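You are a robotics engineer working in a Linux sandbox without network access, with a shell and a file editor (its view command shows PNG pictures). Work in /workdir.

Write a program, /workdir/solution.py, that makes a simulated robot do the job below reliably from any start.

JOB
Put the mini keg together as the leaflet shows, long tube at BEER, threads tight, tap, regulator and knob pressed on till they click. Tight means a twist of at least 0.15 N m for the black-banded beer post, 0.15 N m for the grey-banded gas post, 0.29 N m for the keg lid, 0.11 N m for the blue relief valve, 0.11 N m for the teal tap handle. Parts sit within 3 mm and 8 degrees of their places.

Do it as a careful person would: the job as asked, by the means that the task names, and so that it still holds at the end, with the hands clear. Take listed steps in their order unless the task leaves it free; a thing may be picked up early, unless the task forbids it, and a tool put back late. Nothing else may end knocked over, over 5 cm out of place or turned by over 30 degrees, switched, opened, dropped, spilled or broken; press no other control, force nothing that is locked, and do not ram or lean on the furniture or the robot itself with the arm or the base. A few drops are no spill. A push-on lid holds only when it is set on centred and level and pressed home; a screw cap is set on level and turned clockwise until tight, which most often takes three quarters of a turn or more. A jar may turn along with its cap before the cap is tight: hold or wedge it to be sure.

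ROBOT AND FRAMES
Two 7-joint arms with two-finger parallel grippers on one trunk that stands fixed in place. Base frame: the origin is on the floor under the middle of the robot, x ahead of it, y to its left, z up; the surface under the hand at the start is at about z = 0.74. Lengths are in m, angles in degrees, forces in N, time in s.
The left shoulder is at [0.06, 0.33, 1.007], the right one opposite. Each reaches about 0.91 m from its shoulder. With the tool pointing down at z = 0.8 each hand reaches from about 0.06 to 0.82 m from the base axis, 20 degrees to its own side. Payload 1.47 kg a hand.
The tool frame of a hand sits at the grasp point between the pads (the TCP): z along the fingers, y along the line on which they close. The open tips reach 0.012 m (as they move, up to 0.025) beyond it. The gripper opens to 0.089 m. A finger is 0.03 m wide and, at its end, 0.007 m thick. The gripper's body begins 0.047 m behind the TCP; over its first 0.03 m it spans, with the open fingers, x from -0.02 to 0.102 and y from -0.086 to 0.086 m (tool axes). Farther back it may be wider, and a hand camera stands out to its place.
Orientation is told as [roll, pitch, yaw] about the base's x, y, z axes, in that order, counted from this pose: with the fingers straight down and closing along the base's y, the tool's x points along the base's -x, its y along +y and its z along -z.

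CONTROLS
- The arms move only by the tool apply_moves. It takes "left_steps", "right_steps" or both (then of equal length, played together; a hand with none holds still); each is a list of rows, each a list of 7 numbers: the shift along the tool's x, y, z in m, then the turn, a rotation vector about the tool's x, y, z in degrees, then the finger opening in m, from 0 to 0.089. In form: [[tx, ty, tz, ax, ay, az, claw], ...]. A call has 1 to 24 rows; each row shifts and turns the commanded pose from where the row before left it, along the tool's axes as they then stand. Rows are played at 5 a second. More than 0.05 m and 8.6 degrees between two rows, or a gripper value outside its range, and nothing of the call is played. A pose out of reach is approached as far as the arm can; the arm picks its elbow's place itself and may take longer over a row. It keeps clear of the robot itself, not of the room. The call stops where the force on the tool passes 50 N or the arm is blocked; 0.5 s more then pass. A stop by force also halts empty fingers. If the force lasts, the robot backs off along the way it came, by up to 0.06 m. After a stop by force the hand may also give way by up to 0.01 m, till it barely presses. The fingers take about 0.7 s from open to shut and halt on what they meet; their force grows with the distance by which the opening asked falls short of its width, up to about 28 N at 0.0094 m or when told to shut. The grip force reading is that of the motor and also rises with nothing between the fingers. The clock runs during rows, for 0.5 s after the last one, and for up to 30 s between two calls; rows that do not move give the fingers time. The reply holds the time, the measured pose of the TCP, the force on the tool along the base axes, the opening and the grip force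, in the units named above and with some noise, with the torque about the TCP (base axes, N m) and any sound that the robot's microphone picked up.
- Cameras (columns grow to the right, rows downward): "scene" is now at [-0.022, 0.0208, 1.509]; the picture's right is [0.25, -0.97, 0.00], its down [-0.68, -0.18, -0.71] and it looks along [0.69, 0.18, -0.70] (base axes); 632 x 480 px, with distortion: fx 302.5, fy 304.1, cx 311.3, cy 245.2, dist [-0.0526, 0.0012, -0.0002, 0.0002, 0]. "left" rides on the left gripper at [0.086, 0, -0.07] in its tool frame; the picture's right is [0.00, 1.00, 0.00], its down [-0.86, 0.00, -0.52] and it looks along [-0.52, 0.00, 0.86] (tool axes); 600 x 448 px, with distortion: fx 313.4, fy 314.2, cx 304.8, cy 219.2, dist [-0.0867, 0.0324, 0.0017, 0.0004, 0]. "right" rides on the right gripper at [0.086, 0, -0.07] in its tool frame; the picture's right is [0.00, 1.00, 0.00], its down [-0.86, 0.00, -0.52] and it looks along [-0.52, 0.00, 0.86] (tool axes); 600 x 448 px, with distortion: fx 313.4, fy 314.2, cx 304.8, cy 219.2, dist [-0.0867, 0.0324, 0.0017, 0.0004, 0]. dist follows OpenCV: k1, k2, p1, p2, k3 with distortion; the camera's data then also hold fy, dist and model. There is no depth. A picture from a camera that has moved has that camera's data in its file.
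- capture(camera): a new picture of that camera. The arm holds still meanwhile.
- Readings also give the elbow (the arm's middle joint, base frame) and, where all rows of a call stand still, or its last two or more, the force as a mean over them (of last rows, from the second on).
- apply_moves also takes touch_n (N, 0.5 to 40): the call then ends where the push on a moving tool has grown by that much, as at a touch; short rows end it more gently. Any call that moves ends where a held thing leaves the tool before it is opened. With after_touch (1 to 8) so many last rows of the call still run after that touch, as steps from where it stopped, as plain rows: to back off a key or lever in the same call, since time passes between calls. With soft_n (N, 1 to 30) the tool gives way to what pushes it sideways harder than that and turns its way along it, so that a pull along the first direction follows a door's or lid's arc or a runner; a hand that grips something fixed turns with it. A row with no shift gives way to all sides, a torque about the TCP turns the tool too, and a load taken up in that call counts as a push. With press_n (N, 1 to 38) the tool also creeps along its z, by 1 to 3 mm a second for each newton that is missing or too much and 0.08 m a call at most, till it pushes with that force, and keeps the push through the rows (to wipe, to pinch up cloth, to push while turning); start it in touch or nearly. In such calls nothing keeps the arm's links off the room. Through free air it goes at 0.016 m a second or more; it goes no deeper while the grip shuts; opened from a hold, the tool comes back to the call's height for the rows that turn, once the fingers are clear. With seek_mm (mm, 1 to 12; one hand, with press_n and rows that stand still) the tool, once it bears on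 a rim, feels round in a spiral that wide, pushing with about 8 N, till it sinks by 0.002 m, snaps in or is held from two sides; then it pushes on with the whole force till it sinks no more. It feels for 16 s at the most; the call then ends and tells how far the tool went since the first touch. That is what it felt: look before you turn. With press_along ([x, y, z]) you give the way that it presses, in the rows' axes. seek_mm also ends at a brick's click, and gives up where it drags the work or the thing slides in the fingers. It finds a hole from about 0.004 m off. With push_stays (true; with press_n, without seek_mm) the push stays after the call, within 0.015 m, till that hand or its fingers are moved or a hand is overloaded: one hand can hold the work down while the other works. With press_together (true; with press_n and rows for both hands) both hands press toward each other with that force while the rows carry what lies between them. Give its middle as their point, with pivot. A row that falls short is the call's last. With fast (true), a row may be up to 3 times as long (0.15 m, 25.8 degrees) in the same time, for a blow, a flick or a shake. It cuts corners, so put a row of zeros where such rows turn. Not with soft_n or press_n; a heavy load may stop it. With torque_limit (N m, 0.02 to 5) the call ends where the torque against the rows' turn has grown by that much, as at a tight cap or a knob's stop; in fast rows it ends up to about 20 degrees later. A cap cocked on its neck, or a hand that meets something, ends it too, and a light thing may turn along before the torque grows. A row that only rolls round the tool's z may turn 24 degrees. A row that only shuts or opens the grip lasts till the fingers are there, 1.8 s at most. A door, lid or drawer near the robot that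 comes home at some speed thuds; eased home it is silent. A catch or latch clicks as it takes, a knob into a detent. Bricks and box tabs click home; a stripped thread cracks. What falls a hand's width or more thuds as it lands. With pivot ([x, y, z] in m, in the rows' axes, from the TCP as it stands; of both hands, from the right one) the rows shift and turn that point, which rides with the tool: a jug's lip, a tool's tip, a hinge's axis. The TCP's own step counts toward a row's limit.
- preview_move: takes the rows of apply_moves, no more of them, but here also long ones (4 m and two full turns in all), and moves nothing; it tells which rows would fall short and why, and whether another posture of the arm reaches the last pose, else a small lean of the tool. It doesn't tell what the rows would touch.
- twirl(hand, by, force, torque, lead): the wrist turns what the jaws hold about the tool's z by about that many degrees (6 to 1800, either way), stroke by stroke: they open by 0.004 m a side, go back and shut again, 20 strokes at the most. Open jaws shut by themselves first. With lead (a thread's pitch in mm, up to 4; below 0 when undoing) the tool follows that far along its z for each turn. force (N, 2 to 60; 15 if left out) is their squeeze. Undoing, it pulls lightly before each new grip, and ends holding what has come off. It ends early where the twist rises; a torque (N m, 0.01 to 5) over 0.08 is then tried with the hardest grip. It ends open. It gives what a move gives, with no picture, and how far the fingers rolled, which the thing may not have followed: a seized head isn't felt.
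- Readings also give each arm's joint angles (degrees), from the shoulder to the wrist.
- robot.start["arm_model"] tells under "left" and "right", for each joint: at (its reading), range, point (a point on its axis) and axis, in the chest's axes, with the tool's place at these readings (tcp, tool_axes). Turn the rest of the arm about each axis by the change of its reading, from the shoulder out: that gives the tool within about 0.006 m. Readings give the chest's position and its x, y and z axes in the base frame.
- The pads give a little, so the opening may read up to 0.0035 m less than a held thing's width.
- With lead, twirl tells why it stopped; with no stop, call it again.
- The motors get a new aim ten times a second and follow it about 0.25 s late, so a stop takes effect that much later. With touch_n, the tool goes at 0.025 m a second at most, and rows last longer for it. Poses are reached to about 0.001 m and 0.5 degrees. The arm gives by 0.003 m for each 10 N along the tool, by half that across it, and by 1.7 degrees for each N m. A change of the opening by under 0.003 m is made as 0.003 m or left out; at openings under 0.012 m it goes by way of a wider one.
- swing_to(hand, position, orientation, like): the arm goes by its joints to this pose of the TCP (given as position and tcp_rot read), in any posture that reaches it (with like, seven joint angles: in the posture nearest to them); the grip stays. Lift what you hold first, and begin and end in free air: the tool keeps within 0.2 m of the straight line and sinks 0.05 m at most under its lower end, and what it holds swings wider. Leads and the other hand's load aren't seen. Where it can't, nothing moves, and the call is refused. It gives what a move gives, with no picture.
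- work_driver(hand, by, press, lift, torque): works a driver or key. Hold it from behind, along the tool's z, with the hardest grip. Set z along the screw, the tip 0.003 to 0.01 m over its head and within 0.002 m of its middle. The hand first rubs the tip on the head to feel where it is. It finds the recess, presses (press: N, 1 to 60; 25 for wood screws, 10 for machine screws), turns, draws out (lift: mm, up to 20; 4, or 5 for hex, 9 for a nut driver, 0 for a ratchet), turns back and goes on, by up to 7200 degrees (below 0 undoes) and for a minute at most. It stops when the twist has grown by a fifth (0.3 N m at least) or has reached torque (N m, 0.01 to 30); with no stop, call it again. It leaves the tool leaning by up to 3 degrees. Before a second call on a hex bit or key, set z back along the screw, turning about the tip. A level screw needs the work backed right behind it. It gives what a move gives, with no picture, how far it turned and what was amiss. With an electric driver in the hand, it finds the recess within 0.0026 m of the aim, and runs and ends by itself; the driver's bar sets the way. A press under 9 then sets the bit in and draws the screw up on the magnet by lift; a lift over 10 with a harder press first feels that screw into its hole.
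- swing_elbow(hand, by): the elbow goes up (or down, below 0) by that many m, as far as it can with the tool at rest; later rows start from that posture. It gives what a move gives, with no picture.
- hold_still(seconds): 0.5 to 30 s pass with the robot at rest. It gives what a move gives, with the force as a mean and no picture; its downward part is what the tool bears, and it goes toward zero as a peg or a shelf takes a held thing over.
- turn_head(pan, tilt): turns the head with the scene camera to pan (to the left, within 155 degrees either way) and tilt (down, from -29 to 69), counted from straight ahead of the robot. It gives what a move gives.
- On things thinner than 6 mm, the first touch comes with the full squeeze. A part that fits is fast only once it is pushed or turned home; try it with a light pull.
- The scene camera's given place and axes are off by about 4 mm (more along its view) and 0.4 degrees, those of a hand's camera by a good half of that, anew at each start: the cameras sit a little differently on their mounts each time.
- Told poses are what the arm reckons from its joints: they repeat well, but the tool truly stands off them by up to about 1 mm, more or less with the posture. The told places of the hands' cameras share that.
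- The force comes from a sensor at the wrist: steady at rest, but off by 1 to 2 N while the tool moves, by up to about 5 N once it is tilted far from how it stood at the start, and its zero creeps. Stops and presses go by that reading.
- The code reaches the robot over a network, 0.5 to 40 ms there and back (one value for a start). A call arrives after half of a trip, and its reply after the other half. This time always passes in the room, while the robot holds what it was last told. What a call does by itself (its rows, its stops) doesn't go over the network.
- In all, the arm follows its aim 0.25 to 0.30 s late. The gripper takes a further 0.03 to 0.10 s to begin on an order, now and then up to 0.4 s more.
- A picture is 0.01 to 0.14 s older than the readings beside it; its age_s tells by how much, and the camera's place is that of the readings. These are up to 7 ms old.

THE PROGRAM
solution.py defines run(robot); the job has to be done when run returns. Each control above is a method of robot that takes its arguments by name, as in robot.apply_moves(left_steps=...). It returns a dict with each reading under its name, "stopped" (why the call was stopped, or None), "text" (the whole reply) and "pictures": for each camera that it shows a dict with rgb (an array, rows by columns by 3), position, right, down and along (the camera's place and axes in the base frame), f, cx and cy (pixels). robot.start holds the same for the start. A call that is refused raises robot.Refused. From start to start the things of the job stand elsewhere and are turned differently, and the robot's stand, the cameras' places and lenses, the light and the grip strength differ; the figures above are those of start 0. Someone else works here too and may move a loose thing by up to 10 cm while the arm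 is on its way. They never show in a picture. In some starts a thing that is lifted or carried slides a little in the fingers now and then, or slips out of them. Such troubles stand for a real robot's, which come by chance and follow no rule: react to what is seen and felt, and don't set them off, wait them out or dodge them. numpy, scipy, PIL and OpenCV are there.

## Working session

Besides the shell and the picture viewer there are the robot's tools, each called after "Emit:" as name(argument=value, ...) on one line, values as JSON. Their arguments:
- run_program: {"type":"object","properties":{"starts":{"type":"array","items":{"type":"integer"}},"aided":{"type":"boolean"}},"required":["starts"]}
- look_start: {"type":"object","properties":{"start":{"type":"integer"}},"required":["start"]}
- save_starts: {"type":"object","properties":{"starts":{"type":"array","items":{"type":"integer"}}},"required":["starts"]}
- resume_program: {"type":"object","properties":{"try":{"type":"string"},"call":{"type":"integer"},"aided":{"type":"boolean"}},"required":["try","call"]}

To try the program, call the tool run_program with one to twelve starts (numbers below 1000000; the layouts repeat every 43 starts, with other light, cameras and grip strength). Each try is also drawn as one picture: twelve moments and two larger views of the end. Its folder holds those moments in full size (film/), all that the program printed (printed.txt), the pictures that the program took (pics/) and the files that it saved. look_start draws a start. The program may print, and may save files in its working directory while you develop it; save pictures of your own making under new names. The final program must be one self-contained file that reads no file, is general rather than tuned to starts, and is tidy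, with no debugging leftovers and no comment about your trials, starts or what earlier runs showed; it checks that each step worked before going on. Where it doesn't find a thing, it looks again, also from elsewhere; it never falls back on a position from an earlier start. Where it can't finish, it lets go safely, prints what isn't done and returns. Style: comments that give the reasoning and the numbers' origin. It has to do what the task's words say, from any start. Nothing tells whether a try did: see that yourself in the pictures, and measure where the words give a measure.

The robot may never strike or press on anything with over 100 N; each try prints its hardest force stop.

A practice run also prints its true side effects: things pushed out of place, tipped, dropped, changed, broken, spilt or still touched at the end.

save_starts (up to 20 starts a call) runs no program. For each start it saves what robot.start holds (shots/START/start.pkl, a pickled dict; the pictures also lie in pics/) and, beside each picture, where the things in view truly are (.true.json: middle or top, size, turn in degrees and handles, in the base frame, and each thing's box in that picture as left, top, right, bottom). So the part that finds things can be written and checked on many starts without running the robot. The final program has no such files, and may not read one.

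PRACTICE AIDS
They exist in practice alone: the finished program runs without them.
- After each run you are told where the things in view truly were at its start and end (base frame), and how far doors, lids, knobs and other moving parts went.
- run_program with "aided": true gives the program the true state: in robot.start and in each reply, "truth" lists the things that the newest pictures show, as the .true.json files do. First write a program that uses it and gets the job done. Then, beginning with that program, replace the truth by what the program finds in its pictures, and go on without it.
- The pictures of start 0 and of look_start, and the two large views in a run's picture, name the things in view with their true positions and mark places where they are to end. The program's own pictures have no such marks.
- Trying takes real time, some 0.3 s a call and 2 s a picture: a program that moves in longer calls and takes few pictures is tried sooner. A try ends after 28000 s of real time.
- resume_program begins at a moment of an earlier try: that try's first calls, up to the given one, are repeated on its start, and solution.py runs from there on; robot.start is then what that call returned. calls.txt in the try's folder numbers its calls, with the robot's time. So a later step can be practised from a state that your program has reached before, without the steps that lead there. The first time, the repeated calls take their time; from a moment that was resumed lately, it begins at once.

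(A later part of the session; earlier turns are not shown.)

```bash
cd /workdir && sed -n 201,400p src/d_fit.py; cat src/e_arm.py
```

```text
    """How much the pictures look as if that part stood there: edge fit times paint, averaged over the
    views that show the place. About 0.5 for the right part, under 0.25 for bare wood."""
    shape, axes = SHAPES[kind], np.broadcast_to(axes, feet.shape)

    def measure(view, near):
        fit, seen = view.match(shape, feet[near], axes[near])
        fit *= np.minimum(seen / 0.6, 1)
        fit *= view.colour(shape, feet[near], axes[near])
        if noses is None or noses[0, 2] < -0.7:  # a gauge that it rests on is mostly hidden
            return fit * (1 if noses is None else 0.9)
        nose, out, height = NOSES[kind]
        roots = (feet + axes * height + noses * out)[near]
        more, shown = view.match(nose, roots, noses[near])
        return fit * (0.7 + 1.2 * more * shown * (0.3 + 0.7 * view.colour(nose, roots, noses[near])))
    return averaged(views, keg, feet + 0.8 * shape.height * axes, measure)


def averaged(views, keg, points, measure):
    """The mean of a measure over the views that show each point. The measure takes a view and the points' indices."""
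    total, count = np.zeros(len(points)), np.full(len(points), 0.3)
    for view in views:
        pixels = view.project(points)
        near = np.flatnonzero(((pixels > 4) & (pixels < np.subtract(view.open.shape[::-1], 5))).all(1))
        near = near[(view.open[tuple(pixels[near].T[::-1].astype(int))] > 0) & ~keg.hides(view.position, points[near])]
        if len(near):
            total[near] += measure(view, near)
            count[near] += 1
    return total / count


def occupied(views, keg, spots):
    """The spots over which, at the height of a lying part, most views show something else than wood."""
    points = spots + 0.009 * UP

    def painted(view, near):
        return cv2.dilate(view.paints.max(0), np.ones((5, 5)))[tuple(view.project(points[near]).T[::-1].astype(int))]
    return spots[averaged(views, keg, points, painted) > 0.5]


def sightings(views, keg, kind, spots, attitude):
    """The likeliest places among the spots for a part in that attitude, each with its score."""
    shape = SHAPES[kind]
    headings = np.arange(0, 360, np.degrees(0.008 / shape.height)) if attitude[0] % 180 else [0]
    places = np.column_stack([np.repeat(spots, len(headings), 0), np.tile(headings, len(spots))])
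    feet, axes, _ = resting(kind, places, attitude)
    paint = averaged(views, keg, feet + 0.8 * shape.height * axes, lambda view, near: view.colour(shape, feet[near], axes[near]))
    places, found = places[paint > 0.25], []
    if not len(places):
        return found
    scores = likeness(views, keg, kind, *resting(kind, places, attitude)[:2])
    places = (places[np.argsort(-scores)[:400], None] + mesh([-MM, MM], [-MM, MM], [0], [0])).reshape(-1, 4)
    scores = likeness(views, keg, kind, *resting(kind, places, attitude)[:2])
    while len(found) < 4 and scores.max() > 0.05:
        place = places[scores.argmax()]
        scores[(apart(places, place) < 0.015) & (abs(wrap(places[:, 3] - place[3])) < 90)] = 0
        found.append(refit(views, keg, Piece.at(kind, place, attitude), 0.002))
    return found


def way_up(view, piece):
    """A standing part the way up that a close picture shows. Its foot has a rim that its top lacks: that of its bore or its stem."""
    shape, under, out = piece.shape, piece.place[:3], level(np.arange(0, 360, 10.0))
    foot, _ = locate(view, shape, under + shape.height * UP, 0.006, -UP)
    rims = foot + square_grid(1.5 * MM, 0.3 * MM)[:, None] + out * (shape.bores[0] or shape.radius_at(MM))
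    # The valve's chamfer runs close to where its stem would be; on the other parts nothing does.
    if view.follows(rims, np.cross(UP, out) * MM, True)[0].max() > (0.5 if piece.kind == "valve" else 0.16):
        return Piece(piece.kind, foot, -UP)
    return piece if piece.upright else Piece(piece.kind, locate(view, shape, under, 0.006)[0])


def pallor(views, keg, post):
    """How bright a post's band is beside its top and the table, in the blue that the wood casts least of. It is about
    -0.5 for the black band and 1 for the grey one, which on its shaded side can get down to -0.2."""
    def measure(view, _):
        foot, _ = locate(view, POST, post.foot, 1.4 * MM, post.axis)
        _, (frame,), _ = next(view.frames(POST, foot[None], post.axis[None], True))
        circle = level(np.arange(0, 360, 15.0))
        band = foot + np.vstack([0.011 * level(around(80, 10)) + z * UP for z in (0.021, 0.023, 0.024)]) @ frame
        band, top, table = (np.log(view.sample(view.rgb, view.project(points)[None])[0, :, 2].clip(0) + 4)
                            for points in (band, foot + (0.006 * circle + POST.height * UP) @ frame, post.place[:3] + 0.03 * circle))
        return np.percentile(band, 60) - (np.median(top) + np.median(table)) / 2 + 1
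    return averaged(views, keg, post.middle[None], measure)[0]


def share_out(found, kinds):
    """Gives each kind one of the sighted things, so that the scores' sum is highest."""
    things, scores, pieces = [], np.zeros((len(kinds), len(found))), {}
    for score, piece in sorted(found, key=lambda pair: -pair[0]):
        core = piece.foot + piece.axis * np.linspace(0, piece.shape.height, 9)[:, None]
        same = [index for index, other in enumerate(things) if clearance(core[None], other.columns())[0] < piece.shape.radius / 2]
        things += [] if same else [piece]
        thing = same[0] if same else len(things) - 1
        for row in np.flatnonzero(np.array(kinds) == piece.kind):
            if (row, thing) not in pieces:
                scores[row, thing], pieces[row, thing] = score, piece
    return [pieces[pair] for pair in zip(*linear_sum_assignment(-scores)) if pair in pieces]


def hole_area(view, top):
    """How many square millimetres within 6.5 mm of that point are more like the darkest there than like the steel."""
    disc = square_grid(0.007, 0.5 * MM)
    light = view.sample(view.light, view.project(top + disc[apart(disc, np.zeros(3)) < 0.0065])[None])[0]
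    return (light < np.percentile(light, [3, 60]).mean()).sum() * 0.25


def part_on(view, keg, step):
    """The part as it stands on its place, or None. It has to show in outline and paint, and about as well as what it covers.
    A tube shows by the hole, which it narrows from some 40 to 19 square millimetres; a poppet by its white cap over that hole."""
    below, height = keg.tops[step.site]
    shape, home = (FLANGE, DECK) if "tube" in step.kind else (SHAPES[step.kind], step.home)
    offsets = mesh(around(1.5 * MM, 0.5 * MM), around(1.5 * MM, 0.5 * MM), np.arange(0, 0.012, MM))
    feet = keg.site(step.site, home) + offsets
    fits = view.match(shape, feet, UP, True)[0] - 10 * offsets[:, 2] - 30 * apart(offsets, np.zeros(3))
    fit, foot = fits.max(), feet[fits.argmax()]
    paint = view.colour(shape, foot[None], UP)[0]
    covered = locate(view, below, keg.site(step.site, height), MM)[1] if below.radius < shape.radius + 1.5 * MM else 0
    keg.seen = (fit, paint, covered, hole_area(view, foot + shape.height * UP))
    if "tube" in step.kind:
        there = fit > 0.27 and hole_area(view, foot + shape.height * UP) < 27
    else:
        there = paint > 0.85 if step.kind == "poppet" else fit * paint > 0.1 and fit > covered - 0.12
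    return Piece(step.kind, foot + (step.home - home) * UP) if there else None


def gasket_on(view, keg, step):
    """The gasket round the neck as a picture from the side shows it, or None. It has 1 mm of play. So it lies flat,
    or wedges at about 13 degrees, or hangs on the neck's rim, the steeper the farther it is off toward its low side."""
    shape, (neck, _) = SHAPES[step.kind], locate(view, NECK, keg.site(MIDDLE, DECK), 1.4 * MM)
    view.hide(neck + NECK.height * UP + (NECK.radius + MM) * level(np.arange(0, 360, 15.0)))
    x, y, low, lean = mesh(around(MM, 0.5 * MM), around(MM, 0.5 * MM), np.arange(0, 360, 15.0), [0, 13, 16, 18, 20]).T
    sine, off = np.sin(np.radians(lean))[:, None], (lean[:, None] - 16).clip(0) * MM
    axes = level(low) * sine + UP * np.sqrt(1 - sine ** 2)
    feet = neck + np.column_stack([x, y, shape.radius * sine]) + level(low) * (off - sine * shape.height / 2)
    fits, paint = view.match(shape, feet, axes)[0], view.colour(shape, feet, axes)
    best = (fits * paint).argmax()
    keg.seen = (fits[best], paint[best], (fits*paint)[lean == 0].max(), (fits*paint)[lean > 0].max())
    return Piece(step.kind, feet[best], axes[best]) if paint[best] > 0.5 else None


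def in_hand(view, hold):
    """The held part as the picture shows it, in the tool frame. The pads keep it in their middle, but it can tip
    between them, and a tube, which hangs by its thin flange, can lean either way. The picture tells how far the part
    is off across the line of sight. The first millimetre of that is the grip's own error; more means that it slid down."""
    (position, axes), held = view.hand, hold.piece
    along, height = unit(np.cross(held.axis, [0, 1, 0])), hold.lowest + 0.005
    hangs = "tube" in held.kind
    view.hide_nose(held.moved(axes, position))
    across = along if hangs else unit(np.cross([0, 1, 0], held.middle - CAMERA))

    def posed(x):
        axis = Rotation.from_rotvec(np.outer(x[:, 1], [0, 1, 0]) + np.outer(x[:, 2], along), degrees=True).apply(held.axis)
        return held.foot + np.outer(x[:, 0], across) + (held.axis - axis) * height, axis

    def score(x, fine):
        feet, axis = posed(x)
        feet = position + feet @ axes.T
        fit, seen = view.match(held.shape, feet, axis @ axes.T, fine)
        if hangs:  # a tube's end is little of its outline, but it alone tells the lean toward the camera
            out = level(np.linspace(-60, 60, 7)) @ [unit(along * along[0]), [0, 1, 0], [0, 0, 0]] @ axes.T
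            fit += 0.3 * view.follows(feet[:, None] + 3.8 * MM * out, np.cross(axes @ held.axis, out) * MM, fine)[0]
        return fit * (seen if hangs else np.minimum(seen / 0.6, 1)) - 0.02 * (abs(x[:, 0]) / 0.002 + np.hypot(x[:, 1], x[:, 2]).clip(0, 12) / 2)
    coarse = [(0.003, 0.5 * MM), (8, 0.4), (8, 0.4)] if hangs else [(0.006, 0.5 * MM), (48, 1.5), (0, 1)]
    best, fit = search(score, np.zeros(3), [(False, *coarse), (True, *[(min(span, step), step / 3) for span, step in coarse])])
    (foot,), (axis,) = posed(best[None])
    if held.shape.ring:  # its wall is drawn to the pads' middle from any side
        foot = foot - across * best[0]
    elif not hangs:
        sideways, downward = along @ across, -held.axis @ across
        slide = max(best[0] - sideways * MM, 0) * max(downward, 0) / (downward ** 2 + 0.05)
        foot += along * (best[0] - slide * downward) * sideways / (sideways ** 2 + 0.1) - held.axis * slide - across * best[0]
    view.fit = fit
    return Piece(held.kind, foot, axis, held.nose) if fit > 0.2 else held


def refit(views, keg, piece, span, turn=180):
    """Fits a part's place within that span and turn. Returns its score and the part."""
    def score(places, fine, nosed=True):
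        feet, axes, noses = resting(piece.kind, places, piece.attitude)
        return likeness(views, keg, piece.kind, feet, axes, noses if nosed else None)

    def stage(reach, step, *heading):
        return False, (reach, step), (reach, step), (0, 1), heading
    if piece.lying:
        place, fit = search(score, piece.place, [stage(span, MM, min(turn, 15), 3), stage(MM, 0.5 * MM, 2, 1)])
    else:
        place, fit = search(lambda places, fine: score(places, fine, False), piece.place, [stage(span, 0.7 * MM, 0, 1)])
        if piece.nose is not None:
            place, fit = search(score, place, [stage(MM, MM, turn, 4), stage(0, 1, 3, 1)])
    return fit, Piece.at(piece.kind, place, piece.attitude)


# ---------------------------------------------------------------------------------------------- the arms

class Arm:
    """One arm with its camera."""

    def __init__(self, robot, side):
        self.robot, self.side, self.sign = robot, side, 1 if side == "left" else -1
        self.shoulder = np.array([0.06, 0.33 * self.sign, 1.007])
        self.home = np.array([0.34, 0.58 * self.sign, 1.1, 30.0 * self.sign, 0])  # out of the way
        self.reply = robot.start
        self.aim = self.position, self.axes  # the commanded pose, which the rows build on
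        self.claw = min(self.gap, 0.089)
        self.mount, self.cast = np.zeros(6), np.zeros(2)  # how its camera sits and tints
        self.held = None  # the part in the fingers, in the tool frame
        self.parked = False
        self.clicked = False
        self.misses = np.zeros((0, 5))  # poses at which something went wrong

    def reading(self, name):
        return np.array(self.reply[f"{self.side}_{name}"], float)

    @property
    def gap(self):
        return float(self.reading("finger_gap"))

    @property
    def position(self):
        return self.reading("position")

    @property
    def axes(self):
        return Rotation.from_euler("xyz", self.reading("tcp_rot"), degrees=True).as_matrix() * [-1, 1, -1]

    @property
    def pose(self):
        """The commanded pose. Its heading is not wrapped: it counts the turns of the last joint."""
        position, axes = self.aim
        rough = self.azimuth(position) + self.sign * self.reading("joint angles")[6]
        heading = rough + wrap(bearing(axes[:, 1]) + 90 - rough)
        return np.array([*position, heading, np.degrees(np.arctan2(axes[2, 0], -axes[2, 2]))])

    @property
    def load(self):
        """The held part in the base frame."""
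        return self.held.moved(self.axes, self.position)

    def grips(self, width):
        """Whether the fingers stand at that width, or on anything. The pads give, and a hexagon is 4 mm wider over its corners."""
        return self.gap > 0.003 if width is None else abs(self.gap - width) < min(0.005, 0.3 * width)

    def missed(self, pose, why):
        """Notes a pose, so that others are preferred from now on, and gives the mishap."""
        self.misses = np.vstack([self.misses, pose])
        return Mishap(why)

    def azimuth(self, points):
        return bearing(points[..., :3] - self.shoulder)

    def stretch(self, poses):
        """How far shoulder and wrist are apart. The wrist lies 0.247 behind the TCP and 0.076 beside the tool's axis."""
        fingers = axes_of(poses)[..., 2]
        span = poses[..., :3] - 0.247 * fingers - self.shoulder
        along = (span * fingers).sum(-1)
        return np.hypot(np.linalg.norm(span - along[..., None] * fingers, axis=-1) - 0.076, along)

    def wrist(self, poses):
        """The bend of the wrist and the turn of the last joint with the elbow up. Upper arm and forearm are
        0.298 and 0.351 long, and the forearm's axis dips by 12.7 degrees more than its line."""
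        axes = axes_of(poses)
        fingers, forearm = axes[..., 2], poses[..., :3] - self.shoulder
        for _ in range(4):
            outward = unit(forearm - fingers * (forearm * fingers).sum(-1, keepdims=True))
            span = poses[..., :3] - 0.247 * fingers - 0.076 * outward - self.shoulder
            length = np.linalg.norm(span, axis=-1)
            corner = np.arccos(np.clip((length ** 2 + 0.351 ** 2 - 0.298 ** 2) / (2 * 0.351 * length), -1, 1))
            forearm = tool_axes(bearing(span), 90 - 12.7 + np.degrees(np.arcsin(span[..., 2] / length) - corner))[..., 2]
        bend = np.degrees(np.arccos(np.clip((forearm * fingers).sum(-1), -1, 1)))
        return bend, np.degrees(np.arctan2((forearm * axes[..., 1]).sum(-1), (forearm * axes[..., 0]).sum(-1)))

    def supple(self, poses):
        """Whether the wrist gets to each pose with some room: the last joint has 175 degrees either way, and
        a wrist that comes out straight may bend on to the wrong side."""
        bend, turn = self.wrist(poses)
        return (bend > 14) & (abs(turn) < WRIST)

    def crossing(self, poses):
        """How far the wrist is over on the other side, or too close before the trunk; there the elbow folds over."""
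        wrist = poses[..., :3] - 0.247 * axes_of(poses)[..., 2]
        across = -self.sign * wrist[..., 1]
        return np.maximum(across - 0.1, np.minimum(0.32 - wrist[..., 0], across + 0.25))

    def within_reach(self, poses):
        """Draws poses that lie too far out toward the shoulder."""
        poses = poses.copy()
        for _ in range(8):
            excess = np.maximum(self.stretch(poses) - REACH, 0)
            poses[..., :3] -= level(self.azimuth(poses)) * excess[..., None]
        return poses

    def points(self, poses, gap, extra=()):
        """The hand, further points of the tool frame, and the underside of the forearm at each pose."""
        axes = axes_of(poses)
        hand = poses[:, None, :3] + np.vstack([hand_points(round(gap, 3)), *extra]) @ axes.transpose(0, 2, 1)
        fingers = axes[:, :, 2]
        back = self.shoulder - poses[:, :3] + 0.247 * fingers
        wrist = self.shoulder - back + 0.076 * unit(back - fingers * (back * fingers).sum(1, keepdims=True))
        # The forearm is 45 mm in radius; the elbow lies at least 60 mm over the middle of the line to the shoulder.
        spine = wrist[:, None] + (self.shoulder + 0.12 * UP - wrist)[:, None] * np.linspace(0, 0.5, 8)[:, None]
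        across = unit(np.cross(back, UP))[:, None]
        return np.hstack([hand] + [spine + 0.045 * (across * np.sin(a) - UP * np.cos(a)) for a in (-1.4, -0.7, 0, 0.7, 1.4)])

    def call(self, control, aim=None, free=False, **arguments):
        """The aim is reckoned from the rows, since under load the arm stands off it; a stop puts it where the
        tool is. In free air the arm rests within 0.5 mm of it, and it is drawn a third of the way to the reading."""
        try:
            self.reply = getattr(self.robot, control)(**arguments)
        except self.robot.Refused as refusal:
            raise Mishap(f"{control} was refused: {refusal}")
        self.aim, stopped = (self.position, self.axes), self.reply["stopped"]
        self.clicked |= any(sound in self.reply["text"].partition("heard:")[2] for sound in ("snap", "click"))
        if aim and not stopped:
            shift, turn = self.position - aim[0], Rotation.from_matrix(aim[1].T @ self.axes).as_rotvec()
            if not free:
                self.aim = aim
            elif np.linalg.norm(shift) < 0.002 and np.linalg.norm(turn) < 0.025:
                self.aim = aim[0] + shift / 3, aim[1] @ Rotation.from_rotvec(turn / 3).as_matrix()
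        if self.held and "left the tool" in (stopped or ""):
            kind, self.held = self.held.kind, None
            raise Mishap(f"the {kind} slipped out")
        return stopped

    def play(self, poses, claws=None, **options):
        """Goes through the poses; returns why it was stopped, or None."""
        return self.send([(pose[:3], axes_of(pose)) for pose in poses], claws, **options)

    def send(self, frames, claws=None, **options):
        self.parked = False
        claws = np.broadcast_to(self.claw if claws is None else claws, len(frames)).clip(0, 0.089)
        for first in range(0, len(frames), 24):
            rows, (position, axes) = [], self.aim
            for (there, turned), self.claw in zip(frames[first:first + 24], claws[first:]):
                turn = Rotation.from_matrix(axes.T @ turned).as_rotvec(degrees=True)
                rows.append(np.round([*axes.T @ (there - position), *turn, self.claw], 6).tolist())
                position, axes = there, turned
            stopped = self.call("apply_moves", (position, axes), **{f"{self.side}_steps": rows}, **options)
            if stopped:
                return stopped
        return None

    def stay(self, rows=2, claw=None, **options):
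        """Rows that stand still: to work the fingers, to press, or to read a mean force."""
        return self.send([self.aim] * rows, claw, **options)

    def line(self, goal, stride=0.03, turn=7.0, settle=0, **options):
        """Moves straight to the pose."""
        return self.play(between(self.pose, goal, stride, turn) + [goal] * settle, **options)

    def lower(self, depth, force, stride=0.002):
        """Goes straight down until it touches something with that force; tells whether it did."""
        return self.line(shifted(self.pose, -depth * UP), stride, touch_n=force) is not None

    def press(self, force, **options):
        """Presses straight down and lets up again."""
        self.stay(1 if options else 8, press_n=force, press_along=(self.axes.T @ -UP).tolist(), **options)
        # The arm gives by 0.3 mm a newton along the tool and by half that across it, so the aim lies beyond the reading.
        load = self.axes.T @ self.reading("contact_force")
        self.aim = self.position - self.axes @ (load * [0.15, 0.15, 0.3]) * MM, self.axes
        self.send([(self.position, self.axes)] * 2)
        if self.reading("contact_force")[2] > 6:
            self.line(shifted(self.pose, self.reading("contact_force")[2] * 0.3 * MM * UP), settle=1)

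    def pull(self):
        """Tells by a light pull whether the part in the fingers is fast; if it is not, it ends lifted by 10 mm."""
        down, height = self.pose, self.position[2]
        fast = self.line(shifted(down, 0.01 * UP), 1.25 * MM, touch_n=5) is not None and self.position[2] < height + 0.004
        if fast:
            self.line(np.append(at_height(down, min(height, self.position[2])), down[3:]))
        return fast

    def twist(self, point):
        """The torque on the hand about the upright through that point, against a clockwise turn."""
        return (self.reading("wrist_torque") + np.cross(self.position - point, self.reading("contact_force")))[2]

    def sort_joints(self):
        """The elbow wanders as the arm works, which uses up the wrist's range, and a wrist that has come out straight
        may have bent on to the wrong side. Both are put right only high up, since the forearm swings about meanwhile."""
        joints = self.reading("joint angles")
        if joints[5] < 0:
            self.line(self.within_reach(shifted(self.pose, (1.17 - self.position[2]) * UP)), free=True)
            rotation = Rotation.from_matrix(axes_of(self.home) * [-1, 1, -1]).as_euler("xyz", degrees=True)
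            with suppress(Mishap):
                self.call("swing_to", hand=self.side, position=[*self.home[:2], 1.17], orientation=rotation.tolist(),
                          like=[-42, -10, 0, 90, 0, 100, 0])
        elif 40 < abs(joints[2]) < 90 and self.position[2] > 0.96:
            self.call("swing_elbow", hand=self.side, by=0.3)

    def look(self):
        """A picture from the hand, with the fingers left out of all matching."""
        self.reply = {**self.reply, **self.robot.capture(camera=self.side)}
        view = View(self.reply["pictures"][self.side], self.mount, (self.position, self.axes), self.cast)
        for box in finger_boxes(self.gap):
            view.hide(self.position + corners(box + np.array([[-MM], [MM]])) @ self.axes.T)
        return view

    def viewpoint(self, target, heading, tilt, height):
        """A pose with the camera at that height over the target, which then shows above the finger tips."""
        axes = tool_axes(heading, tilt)
        sight = axes @ unit(np.array([-0.34, 0, 1]))
        return self.within_reach(np.array([*target + sight * height / sight[2] - axes @ CAMERA, heading, tilt], float))


def between(start, goal, stride, turn):
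    """Poses in even steps from just after the start to the goal."""
    change = goal - start
    count = int(np.ceil(max(np.linalg.norm(change[:3]) / stride, np.hypot(*change[3:]) / turn, 1)))
    return [start + change * share for share in np.arange(1, count + 1) / count]


def through(corners, stride, turn):
    """Poses along the corners, with a pause at each, so that it is not cut."""
    path = []
    for here, there in zip(corners, corners[1:]):
        if abs(there - here).max() > 0.002:
            path += between(here, there, stride, turn) + [there]
    return np.array(path + corners[-1:])
```

```bash
cd /workdir && cat src/f_plan.py; cat src/z_dev.py
```

```text
# ---------------------------------------------------------------------------------------------- planning

# How far from where it stood the keg may be slid. At 5 cm it would be out of place, and tightening can add 7 mm.
LEEWAYS = (0.026, 0.038)
Move = namedtuple("Move", "cost arm hold piece pick goal place")


class Room:
    """What stands on the table, and the choice of grips and poses among it."""

    def __init__(self, arms):
        self.arms = arms
        self.keg, self.leaflet = Keg(), Leaflet()
        self.loose = []  # the parts that are not on the keg yet
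        self.doubts = set()  # sightings of parts that could then not be fetched
        self.fixtures = []
        self.stand = []
        self.keg_home = None

    def fence(self):
        """Keeps the hands away from what belongs to the bench: the flat valve rest to the
        right of the keg, and the neighbouring kits and their cards, half a metre to each side."""
        self.keg_home = self.keg.site(MIDDLE, TABLE)
        x, y = self.keg_home[:2]
        self.fixtures = [[x - 0.03, y - 0.27, x - 0.03, y - 0.27, 0.025, TABLE + 0.01]]
        for side, card in ((-1, 0.53), (1, 0.61)):
            self.fixtures += [[x - 0.3, y + side * 0.68, x + 0.4, y + side * 0.68, 0.1, 0.95],
                              [x + 0.27, y + side * card, x + 0.27, y + side * 0.9, 0.1, 1.0]]

    def table(self):
        """Spots all over the free table and the stand, 4 mm apart. The table's front edge is 0.24 before the keg."""
        spots = self.keg_home + mesh(np.arange(-0.232, 0.3, 0.004), around(0.52, 0.004), [0])
        spots = spots[(clearance(spots[:, None] + 0.02 * UP, [*self.keg.columns(), *self.fixtures]) > 0.003)
                      & (self.leaflet.clearance(spots[:, None]) > 0)]
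        return np.vstack([spots, spots[clearance(spots[:, None], self.stand) < 0] + (STAND - TABLE) * UP])

    def likely(self, piece):
        """A weight for a sighting: less for a fallen part, and less toward the neighbouring kits and under the leaflet."""
        x, y, _ = piece.middle - self.keg_home
        fallen = 0.6 if piece.kind == "long tube" else 0.9  # any straight edge looks somewhat like that tube
        return (1 if abs(piece.lean) < 5 else fallen) * (1 if x < 0.255 and -0.445 < y < 0.485 else 0.4)

    def doubted(self, piece):
        """How often such a part was sought in vain before, at about that place and that way round."""
        return sum(other is not piece and other.kind == piece.kind and other.axis @ piece.axis > 0.7
                   and apart(other.middle, piece.middle) < 0.01 + piece.shape.height / 2 for other in self.doubts)

    def posts(self):
        return [piece for piece in self.loose if piece.shape is POST]

    def name_posts(self):
        """The two differ only in their bands: the paler one is the gas post."""
        for post in self.posts():
            rival = max((other.pallor for other in self.posts() if other is not post), default=0.0)
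            post.kind = "gas post" if post.pallor > rival else "beer post"

    def note_stand(self):
        """The stand shows by what is in it: the long tube at one end, a poppet at the other."""
        feet = np.array([piece.foot for piece in self.loose if TABLE + 0.005 < piece.foot[2] and piece.upright])
        if len(feet) > 1 and not self.stand:
            spans = apart(feet[:, None], feet)
            a, b = feet[list(np.unravel_index(spans.argmax(), spans.shape))]
            if 0.08 < spans.max() < 0.16:
                reach = unit(at_height(b - a, 0)) * (0.152 - spans.max())
                self.stand = [[*(a - reach)[:2], *(b + reach)[:2], 0.034, STAND]]

    def clearance(self, points, without=None, keg=True):
        """For each set of points, the least distance to anything on the table but that part."""
        parts = [column for piece in self.loose if piece is not without for column in piece.columns()]
        columns = parts + (list(self.keg.columns()) if keg else []) + self.fixtures + self.stand
        return np.minimum(clearance(points, columns), self.leaflet.clearance(points))

    def costs(self, arm, poses, hold, rise, without=None):
        """How awkward each pose is for working on the held part there; infinite where it can't be done."""
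        stretch = np.maximum(arm.stretch(poses), arm.stretch(shifted(poses, rise * UP)))
        missed = (abs(wrap(poses[:, None] - arm.misses)) < [0.03, 0.03, 0.12, 25, 8]).all(2).sum(1)
        able = np.flatnonzero(arm.supple(poses) & (stretch <= REACH) & (arm.crossing(poses) < 0.09)
                              & (TILTS[0] < poses[:, 4]) & (poses[:, 4] < TILTS[1]))
        costs = np.full(len(poses), np.inf)
        if len(able):
            sight = CAMERA + (hold.piece.middle - CAMERA) * np.linspace(0, 0.6, 6)[:, None]
            points = arm.points(poses[able], hold.opening, [sight])
            room = np.where(points[..., 2].min(1) > TABLE, self.clearance(points, without), 0)
            bend, turn = arm.wrist(poses[able])
            costs[able] = (np.where(room > 0.5 * MM, 3 * (1 - room.clip(0, 0.02) / 0.02) ** 2, np.inf)
                           + (turn / 170) ** 4 + (30 - bend).clip(0) / 10 + 15 * (stretch[able] - 0.6).clip(0)
                           + 15 * (0.33 - stretch[able]).clip(0) + 15 * arm.crossing(poses[able]).clip(0) + 6 * missed[able])
        return costs

    def best_pose(self, arm, hold, goal, rise, without=None, prefer=None):
        """The cost of the hand's best pose for the held part being where the goal is, and that pose."""
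        poses = hold.choices(goal)
        costs = self.costs(arm, poses, hold, rise, without)
        if prefer == "room to turn":  # a screw's first stroke follows at once, clockwise
            free = np.isfinite(costs) & (wrap(poses[:, 3] - arm.azimuth(poses)) > 15 - WRIST)
            run = np.cumprod([np.roll(free, shift) for shift in range(24)], axis=0).sum(0)
            costs = costs + 2 * (1 - run / 24) ** 2
        elif prefer is not None:
            costs = costs + abs(wrap(poses[:, 3] - prefer)) / 300
        return costs.min(), poses[costs.argmin()]

    def handling(self, piece, grip, shift=None):
        """The cost, arm, hold and pose to work on something with a nearly upright hand. One that is
        to be shifted is taken with the fingers closing along the shift: so they keep it from tipping."""
        options = []
        for arm in self.arms:
            for hold in (Hold(piece.kind, tilt, grip) for tilt in (0, 5, 10, 20)):
                poses = hold.choices(piece) if shift is None else hold.poses(piece.foot, bearing(shift) + np.array([-90, 90]))
                costs = self.costs(arm, poses, hold, hold.rise)
                if shift is not None:
                    costs[arm.stretch(shifted(poses, shift + hold.rise * UP)) > REACH] = np.inf
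                options.append((costs.min() + hold.tilt / 4 + 0.5 * arm.parked, arm, hold, poses[costs.argmin()]))
        return min(options, key=lambda option: option[0])

    def holds(self, piece):
        """The ways to take the part, the plainest first, each with its cost."""
        kind, nosed = piece.kind, piece.nose is not None
        if piece.lying:  # standing it up takes a quarter turn of the hand, so it starts from far to one side
            lean, roll = piece.attitude
            for tilt, way in mesh([0, -30, 60, -35, 65, 30, -25, 55], [1, -1]):
                width, lowest = GRIPS[kind] if abs(np.sin(np.radians(roll))) > 0.7 else LYING[kind]
                # From the side of its foot, the pads' low corner has to reach on to a slender part's wide end.
                lowest += 19 * (way * tilt > 0 and kind in TOPPLERS)
                yield 1 + abs(tilt) / 60, Hold(kind, tilt, (width, lowest), way * 90 + roll if nosed else None, way * lean)
        elif not piece.upright:
            for tilt in (60, -30):
                yield 2, Hold(kind, tilt, (GRIPS[kind][0], 2), lean=180)
        else:
            for tilt in (0, 5, -5, 10, -10, 15, 20, -20, 25, 30, -30, 35, 40, 45, 50, 55):
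                for turn in (0, 180) if nosed else (None,) if kind != "gasket" or abs(tilt) <= 10 else ():
                    yield abs(tilt) / (2 if kind == "gasket" else 15), Hold(kind, tilt, None, turn)  # a tilted pad misses its low wall
            # With the spout or gauge in the way of the fingers, the pin on top can be taken from any side.
            for tilt in (0, 10, -10, 20, 30, 40, 50) if nosed else ():
                for turn in np.arange(0, 360, 15.0):
                    yield 3 + abs(tilt) / 15, Hold(kind, tilt, PINS[kind], turn)

    def goal(self, step, hold):
        """The part as it rests on its place; one that falls into it, as far down as the fingers can go with it."""
        return self.keg.part(step, step.rest if step.fixing else max(step.rest, step.entry + 1.5 * MM - hold.lowest))

    def clutches(self, piece):
        """The rough ways to take a fallen part or the gasket."""
        shares = (0.5, 0.12, 0.88) if piece.kind == "long tube" else (0.5,)
        for tilt, skew, share in mesh([0, -15, 15, 30, 45, 60], np.arange(0, 360, 15.0), shares) if piece.lying or piece.shape.ring else ():
            clutch = Clutch(piece, tilt, skew, share)
            if clutch.opening < 0.085:  # askew, the part is more likely to spring from the pads
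                yield 6 + abs(tilt) / 30 + abs(np.sin(np.radians(2 * skew))), clutch

    def grips(self, piece, holds=None):
        """The holds and arms that get at the part where it is, cheapest first, each with the least that a move with it costs."""
        grips = [(cost + self.best_pose(arm, hold, piece, hold.rise, piece)[0] + 0.3 * arm.parked, arm, hold)
                 for cost, hold in holds or self.holds(piece) for arm in self.arms]
        return sorted((grip for grip in grips if np.isfinite(grip[0])), key=lambda grip: grip[0])

    def access(self, piece):
        """The least cost of getting at a part."""
        grips = self.grips(piece) or self.grips(piece, self.clutches(piece))
        return grips[0][0] if grips else np.inf

    def move(self, piece, grips, target):
        """The best of these grips to take the part to a target, which is its step or a stop on the table; None if none does."""
        best = None
        for cost, arm, hold in grips:
            if best and cost >= best.cost:
                continue
            goal, rise, prefer = target, 0.04, None
            if isinstance(target, Step):
                goal, prefer = self.goal(target, hold), "room to turn" if target.fixing == "screw" else None
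                rise = max(target.entry + 0.015 - goal.foot[2], hold.clear)
            elif goal.lying and not piece.lying:  # the fingers reach lower than it does; it falls the last few millimetres
                goal = goal.moved(np.eye(3), 0.009 * UP)
            placing, place = self.best_pose(arm, hold, goal, rise, piece, prefer)
            if cost + placing < (best.cost if best else np.inf):
                best = Move(cost + placing, arm, hold, piece, None, goal if isinstance(target, Step) else target, place)
        return best and best._replace(pick=self.best_pose(best.arm, best.hold, piece, best.hold.rise, piece, best.place[3])[1])

    def free_spots(self, piece):
        """Places on the table's near half, roomiest first, where a part can be put down."""
        spots = self.keg_home + mesh(np.arange(-0.17, 0.03, 0.02), around(0.3, 0.02), [0])
        room = self.clearance(spots[:, None] + 0.015 * UP, piece) - 0.1 * abs(spots[:, 1])
        room[apart(spots, piece.foot) < 0.05 * piece.upright] = -1
        found = []
        while len(found) < 5 and room.max() > piece.shape.radius:
            found.append(spots[room.argmax()])
            room[apart(spots, found[-1]) < 0.08] = -1
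        return found

    def stops(self, piece, upright):
        """The part as it could be put down on its way: upright or lying."""
        attitude = STANDING if upright else piece.attitude if piece.lying else FALLEN[piece.kind][0]
        for spot in self.free_spots(piece):
            headings = np.arange(0, 360, 45.0) if piece.kind in NOSES or not upright else [0]
            for stop in (Piece.at(piece.kind, np.append(spot, heading), attitude) for heading in headings):
                if self.clearance(stop.points()[None], piece)[0] > 0.004:
                    yield stop

    def plan(self, piece, step):
        """The next move for a part, or None. One that could not be taken as it was seen may lean on something; so the rough way is tried in turn."""
        if self.doubted(piece) % 2 or piece.shape.ring and piece.foot[2] > STAND:
            return self.rough_plan(piece, step) or self.neat_plan(piece, step)
        return self.neat_plan(piece, step) or self.rough_plan(piece, step)

    def neat_plan(self, piece, step):
        """The move onto the keg, or else to a stop from where that is easier."""
        grips = self.grips(piece)
        best = self.move(piece, grips, step) if piece.upright or piece.kind in TOPPLERS else None
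        if best and best.cost < 9:
            return best
        for upright in (True,) if piece.upright else (False,) if piece.kind in TOPPLERS else (True, False):
            best = self.detour(piece, grips, upright, step, best)
            if best:
                break
        return best

    def rough_plan(self, piece, step):
        return self.detour(piece, self.grips(piece, self.clutches(piece))[:12], piece.upright, step)

    def detour(self, piece, grips, upright, step, best=None):
        """The move to the stop from which the part goes on most easily, unless the best one so far is better."""
        firsts = filter(None, (self.move(piece, grips, stop) for stop in self.stops(piece, upright)))
        for first in sorted(firsts, key=lambda move: move.cost)[:12 if upright else None]:
            stop = first.goal
            second = self.move(stop, self.grips(stop), step if upright or piece.kind in TOPPLERS else Piece.at(stop.kind, stop.place, STANDING))
            total = first.cost + 3 + (second.cost if second else 20)
            if total < (best.cost if best else np.inf) and (second or not piece.upright):
                best = first._replace(cost=total)
                if second and second.cost < 5:
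                    break
        return best

    def room_for(self, piece):
        """The slide of the keg, within its leeway and over free table, after which a hand gets at the
        part best; with the arm, hold and pose that take the keg by its neck or lid. None if none helps."""
        start, best, least = self.keg.place, None, self.access(piece) + 3
        neck, width = Piece("lid", self.keg.site(MIDDLE, DECK)), 2 * (NECK if self.keg.tops[MIDDLE][0] is NECK else SHAPES["lid"]).radius
        outline = self.keg.site(MIDDLE, TABLE + 0.005) + 0.102 * level(np.arange(0, 360, 5.0))
        gap = min(self.clearance(outline[None], keg=False)[0], 0.004)
        for leeway, way in mesh(LEEWAYS, np.arange(0, 360, 30.0)):
            shift = at_height(self.keg_home + leeway * level(way) - start, 0)
            if np.linalg.norm(shift) > 0.008 and self.clearance(outline + shift * np.linspace(0.2, 1, 5)[:, None, None], keg=False).min() >= gap:
                cost, *handling = self.handling(neck, (width / MM, 8), shift)
                self.keg.place = start + shift
                cost = cost / 4 + 150 * leeway + self.access(piece)
                self.keg.place = start
                if cost < least:
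                    best, least = (shift, *handling), cost
        return best

    def clearing(self, piece):
        """The move that takes a neighbour out of a part's way, or None."""
        loose = self.loose
        for other in sorted(loose, key=lambda other: apart(other.middle, piece.middle))[1:4]:
            self.loose = [one for one in loose if one is not other]
            helps, self.loose = np.isfinite(self.access(piece)), loose
            if helps and other.place[2] < TABLE + 0.005:
                grips = self.grips(other)
                moves = list(filter(None, (self.move(other, grips, stop) for stop in self.stops(other, other.upright))))
                if moves:
                    return min(moves, key=lambda move: move.cost)
        return None

    def swing(self, arm, hold, foot, through=None):
        """The widest range of headings, highest first, over which the hand can turn the part on its axis."""
        headings = arm.azimuth(foot) + around(160, 10)
        free = np.isfinite(self.costs(arm, hold.poses(foot, headings), hold, hold.clear))
        edges = np.flatnonzero(np.diff([0, *free, 0])).reshape(-1, 2)
        ranges = [(headings[end - 1], headings[first]) for first, end in edges]
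        if through is not None:
            ranges = [(high, low) for high, low in ranges if low - 10 <= through <= high + 10] or [(through, through)]
        return max(ranges, key=lambda pair: pair[0] - pair[1], default=(0, 0))

    def turner(self, kind, foot, arm=None, hold=None):
        """The arm and the hold that turn a part on the keg in the fewest strokes, the present ones if they are nearly as good."""
        def cost(pair):
            high, low = self.swing(*pair, foot)
            return 360 / max(high - low - 40, 1) + abs(pair[1].tilt) / 4 + 0.6 * (pair[1] is not hold) + 0.6 * (pair[0] is not arm)
        fresh = [(other, Hold(kind, tilt)) for other in self.arms for tilt in (0, 5, 10, 15, 20)]
        return min(fresh + ([(arm, hold)] if hold else []), key=cost)


# ============================== development only ==============================
import re, pickle, time, traceback, builtins, os
np.set_printoptions(precision=4, suppress=True, linewidth=200)
NAMES={'long dip tube':'long tube','short dip tube':'short tube','poppet':'poppet','grey-banded gas post':'gas post','black-banded beer post':'beer post','lid gasket':'gasket','keg lid':'lid','blue relief valve':'valve','black beer tap':'tap','grey gas regulator':'regulator','teal tap handle':'handle','yellow pressure knob':'knob'}
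class DEV: job=None; n=0; calls=0; t=0; tag=''; truth=None; T={}; log=None; cheat=False; surveys=0; most=5; pressed=False; turned=0
def note(*a):
    if DEV.log is None: DEV.log=open('log.txt','w')
    builtins.print(*a,file=DEV.log,flush=True)
def print(*a): note('!!',*a); builtins.print('t%.0f'%DEV.t,*a)
def truefoot(t):
    n=NAMES[t['name']]; c=np.array(t['centre']); off={'tap':0.016,'regulator':0.0045}.get(n,0)
    return at_height(c-off*level(np.array(t['yaw']-90.)),t['foot_top_z'][0])
class Spy:
    def __init__(s,r): s.r=r; s.start=r.start; s.Refused=r.Refused; s.last=r.start
    def __getattr__(s,name):
        def f(**k):
            out=getattr(s.r,name)(**k); DEV.calls+=1
            if name=='capture':
                c=k['camera']; p=dict(out['pictures'][c]); DEV.n+=1; DEV.truth=out.get('truth'); j=DEV.job
                a=[a for a in j.arms if a.side==c]
                fr=[f.name for f in traceback.extract_stack()[:-1] if f.name not in('look','f','wrapped')][-1]
                p.update(cam=c,tag=fr+' '+(j.steps[0].kind if j.steps else ''),truth=DEV.truth,call=DEV.calls,read={kk:v for kk,v in {**s.last,**out}.items() if kk not in('pictures','truth')},
                         keg=j.keg.place.copy(),todo=len(j.steps),leaflet=j.room.leaflet.place.copy(),mount=a[0].mount.copy() if a else None,cast=a[0].cast.copy() if a else None,
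                         held=a and a[0].held and (a[0].held.kind,a[0].held.foot.copy(),a[0].held.axis.copy(),a[0].held.nose),lowest=j.move and j.move.hold.lowest,
                         loose=[(q.kind,q.foot.copy(),q.axis.copy(),q.nose) for q in j.room.loose],stand=j.room.stand)
                pickle.dump(p,open('p%03d.pkl'%DEV.n,'wb')); note('#%d   pic %03d %s'%(DEV.calls,DEV.n,p['tag']))
                return out
            s.last=out; DEV.t=out['t']; h=k.get('hand') or ('left' if 'left_steps' in k else 'right')
            extra=[l for l in out['text'].split('\n') if not l.startswith(('left','right','chest','head','t:','truth','stopped'))]
            R=Rotation.from_euler('xyz',out[h+'_tcp_rot'],degrees=True).as_matrix()*[-1,1,-1]
            fr=[f.name for f in traceback.extract_stack()[:-1] if f.name not in('call','send','play','line','stay','f','wrapped')][-1]
            note('#%d t%.1f %s %s n%d'%(DEV.calls,out['t'],h[0],fr if name=='apply_moves' else name,len(k.get(h+'_steps',[]))),','.join('%s=%s'%(kk[:6],np.round(np.array(v,float),2)) for kk,v in k.items() if 'steps' not in kk and kk not in('hand','press_along') and v is not False),
                 '%.4f %.4f %.4f'%tuple(out[h+'_position']),'h%.1f t%.1f'%(wrap(bearing(R[:,1])+90),np.degrees(np.arctan2(R[2,0],-R[2,2]))),'F%.1f,%.1f,%.1f'%tuple(out[h+'_contact_force']),'T%.2f,%.2f,%.2f'%tuple(out[h+'_wrist_torque']) if fr in('tighten','press','stroke') else '','g%.1f/%.0f'%(out[h+'_finger_gap']*1000,out[h+'_gripper_force']),
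                 'q3=%.0f q7=%.0f'%(out[h+'_joint angles'][2],out[h+'_joint angles'][6]),re.sub(r' \(\w+ hand\)|stopped in |the force on the tool changed by as much as was asked|; the commanded.*','',out['stopped'] or '')[:110],*[e[:200] for e in extra])
            return out
        return f
def true_pieces(truth):
    return [(Piece(NAMES[t['name']],truefoot(t),UP,level(t['yaw']-90.) if NAMES[t['name']] in NOSES else None),t) for t in truth or [] if t['name'] in NAMES]
def boxmid(q): return q.middle+(0 if q.nose is None else q.nose*{'tap':0.016,'regulator':0.0045}[q.kind])
def wrap_method(cls,name,after=None,before=None):
    old=getattr(cls,name)
    def wrapped(self,*a,**k):
        if before: before(self,*a)
        r=old(self,*a,**k)
        if after:
            o=after(self,r,*a)
            if o is not None: r=o
        return r
    setattr(cls,name,wrapped)
_look=Arm.look
def look(self):
    v=_look(self); v.truth=DEV.truth; return v
Arm.look=look
def after_stock(job,r,views):
    T={}
    for v in views:
        for p,t in true_pieces(v.truth): T[(p.kind,tuple(t['centre']))]=(p,t)
    want=[s.kind for s in job.steps]; good=[]
    for p,t in T.values():
        if p.kind not in want or (min(apart(p.foot,job.keg.site(s,0)) for s in(BEER,MIDDLE,GAS))<0.01 and t['tilt']<30 and p.foot[2]>0.76): continue
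        if t['tilt']>8:
            m=[q for q in job.room.loose if q.kind==p.kind and (not q.upright or t['tilt']<30) and np.linalg.norm(boxmid(q)-t['centre'])<0.007]
            print('LYING',p.kind,t['centre'],t['tilt'],'found' if m else 'MISSED'); good+=m[:1]; continue
        m=[q for q in job.room.loose if q.kind==p.kind and q.upright and np.linalg.norm(q.middle-p.middle)<0.006 and (p.nose is None or p.nose@q.nose>0.96)]
        if not m and DEV.cheat!=2: print('MISSED',p.kind,(p.foot-job.keg.site(0,0)).round(3))
        good.append(m[0] if m else p)
    if T and DEV.cheat: job.room.loose=good; job.room.stand=[] if DEV.surveys==0 else job.room.stand; job.room.note_stand()
    note('stock',[(q.kind,q.foot.round(3).tolist(),round(q.lean)) for q in job.room.loose],'keg',job.keg.place,'leaflet',job.room.leaflet.place)
_stock=Job.take_stock
def take_stock(job,views):
    if DEV.cheat!=2: _stock(job,views)
    else: job.room.loose=[]
    after_stock(job,None,views)
Job.take_stock=take_stock
def before_survey(job):
    DEV.surveys+=1
    if DEV.surveys>DEV.most: raise RuntimeError('dev stop')
wrap_method(Job,'survey',None,before_survey)
wrap_method(Job,'catch_thread',lambda j,r,*a: note('      CAUGHT',r))
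def after_tight(j,r,arm,hold,step,foot,*a): note('      TIGHT',r,step.kind,'%.3f'%arm.twist(foot),'turned %.0f'%DEV.turned)
wrap_method(Job,'tighten',after_tight)
def before_stroke(j,arm,*a): DEV.h0=arm.pose[3]
def after_stroke(j,r,arm,*a): DEV.turned+=DEV.h0-arm.pose[3]
wrap_method(Job,'stroke',after_stroke,before_stroke)
_do=Job.do
def do(job,step):
    DEV.turned=0; DEV.pressed=False
    if DEV.cheat and step.site in getattr(DEV,'skip',[]) and step.kind in ('tap','regulator','handle','knob','valve'): return print('SKIP',step.kind)
    try: _do(job,step)
    except Skip:
        print('SKIP',step.kind)
        if step.kind in('gas post','beer post','lid','tap','regulator'): DEV.skip=getattr(DEV,'skip',[])+[step.site]
Job.do=do
class Skip(Exception): pass
def before_fetch(job,step):
    if DEV.cheat and not any(p.kind==step.kind for p in job.room.loose): raise Skip
wrap_method(Job,'fetch',None,before_fetch)
_confirm=Job.confirm
def confirm(job,view,piece):
    r=_confirm(job,view,piece)
    if r: return r
    c=[(p,t) for p,t in true_pieces(view.truth) if p.kind==piece.kind]
    near=[p for p,t in c if t['tilt']<5 and apart(p.foot,piece.foot)<0.008]
    if near: print('CONFIRM FAILED',piece.kind)
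    if DEV.cheat and near: return near[0]
Job.confirm=confirm
def after_confirm(job,r,view,piece):
    c=[(p,t) for p,t in true_pieces(view.truth) if p.kind==piece.kind]
    if c and r:
        p,t=min(c,key=lambda c:apart(c[0].foot,piece.foot))
        if not piece.upright: return note('      confirm lying',((boxmid(r)-t['centre'])*1000).round(1),'heading %.0f lean %.0f'%(r.heading,r.lean),t['yaw'],t['tilt'])
        note('      confirm err',((r.foot-p.foot)*1000).round(1),'nose',None if p.nose is None else wrap(bearing(r.nose)-bearing(p.nose)).round(),'moved',(apart(p.foot,piece.foot)*1000).round())
        if apart(r.foot,p.foot)>0.003 or (p.nose is not None and p.nose@r.nose<0.99):
            print('BAD CONFIRM',p.kind)
            if DEV.cheat and t['tilt']<5: return p
wrap_method(Job,'confirm',after_confirm)
def after_plan(room,m,piece,step):
    if not m: return print('no plan',piece.kind,(piece.foot-room.keg.site(0,0)).round(3))
    note('== plan',piece.kind,m.arm.side,'cost %.1f tilt %.0f width %.0f'%(m.cost,m.hold.tilt,(m.hold.width or 0)*1000),'pick',m.pick,'place',m.place)
wrap_method(Room,'plan',after_plan)
def after_set(job,r,arm,hold,step,*a): note('      SET',r,'aim err',(tool_axes(arm.pose[3],0.).T@(DEV.target-arm.load.foot)*1000).round(1)[:2],'foot z %.4f'%arm.load.foot[2])
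wrap_method(Job,'set_on',after_set)
def before_sight(job,arm,hold,step): DEV.f0=hold.piece.foot.copy(); DEV.k0=job.keg.place.copy()
def after_sight(job,r,arm,hold,step):
    DEV.target=job.keg.site(step.site,DECK) if r is None else r; e=''
    for p,t in true_pieces(DEV.truth):
        if p.kind==step.kind and np.linalg.norm(np.array(t['centre'])-arm.load.middle)<0.04:
            e='true-believed %s tilt %s'%((tool_axes(arm.pose[3],0.).T@(p.middle-arm.load.middle)*[1000,1000,-1000]).round(1),t['tilt'])
    note('      sight: in hand moved',((hold.piece.foot-DEV.f0)*1000).round(1),'lean %.1f %.1f'%(hold.tilt-arm.pose[4],np.degrees(hold.piece.axis[1])),'keg moved',((job.keg.place-DEV.k0)*1000).round(1)[:2],'site',None if r is None else ((r-job.keg.site(step.site,r[2]))*1000).round(1)[:2],e)
wrap_method(Job,'sight',after_sight,before_sight)
def after_view(job,r,*a):
    k=[t for t in DEV.truth or [] if t['name']=='mini keg']
    note('      keg',job.keg.place,*(['err',((job.keg.place-k[0]['centre'])*1000).round(1)[:2],'yaw',k[0]['yaw']] if k else []))
wrap_method(Job,'view_keg',after_view)
def after_check(job,r,step):
    e=None
    for p,t in true_pieces(DEV.truth):
        if p.kind==step.kind and apart(p.foot,job.keg.site(step.site,0))<0.03 and p.foot[2]>0.76:
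            e=(p.foot-job.keg.site(step.site,step.home))*1000
            note('      TRUE',e.round(1),'tilt',t['tilt'],'yaw',t['yaw'])
            if abs(e[2])>1.6 or t['tilt']>3: (note if step.kind=='gasket' and not DEV.pressed else print)('NOT HOME',step.kind,e.round(1),t['tilt'])
    note('      CHECK',step.kind,r and ((r.foot-job.keg.site(step.site,step.home))*1000).round(1),np.round(getattr(job.keg,'seen',0),2))
    if e is not None and not r: print('NOT SEEN',step.kind)
wrap_method(Job,'inspect',after_check)
def after_finish(j,r,step,piece): DEV.pressed=True; note('      FINISH',step.kind,r)
wrap_method(Job,'finish',after_finish)
_init=Job.__init__
def init(self,robot): _init(self,robot); DEV.job=self
Job.__init__=init
_run=run
def run(robot):
    t0=time.time(); DEV.cheat=CHEAT
    try: _run(Spy(robot))
    except Exception: note(traceback.format_exc()); builtins.print(traceback.format_exc()[-400:] if 'dev stop' not in traceback.format_exc() else 'dev stop')
    builtins.print('real %.0f cpu %.0f'%(time.time()-t0,time.process_time()))
```

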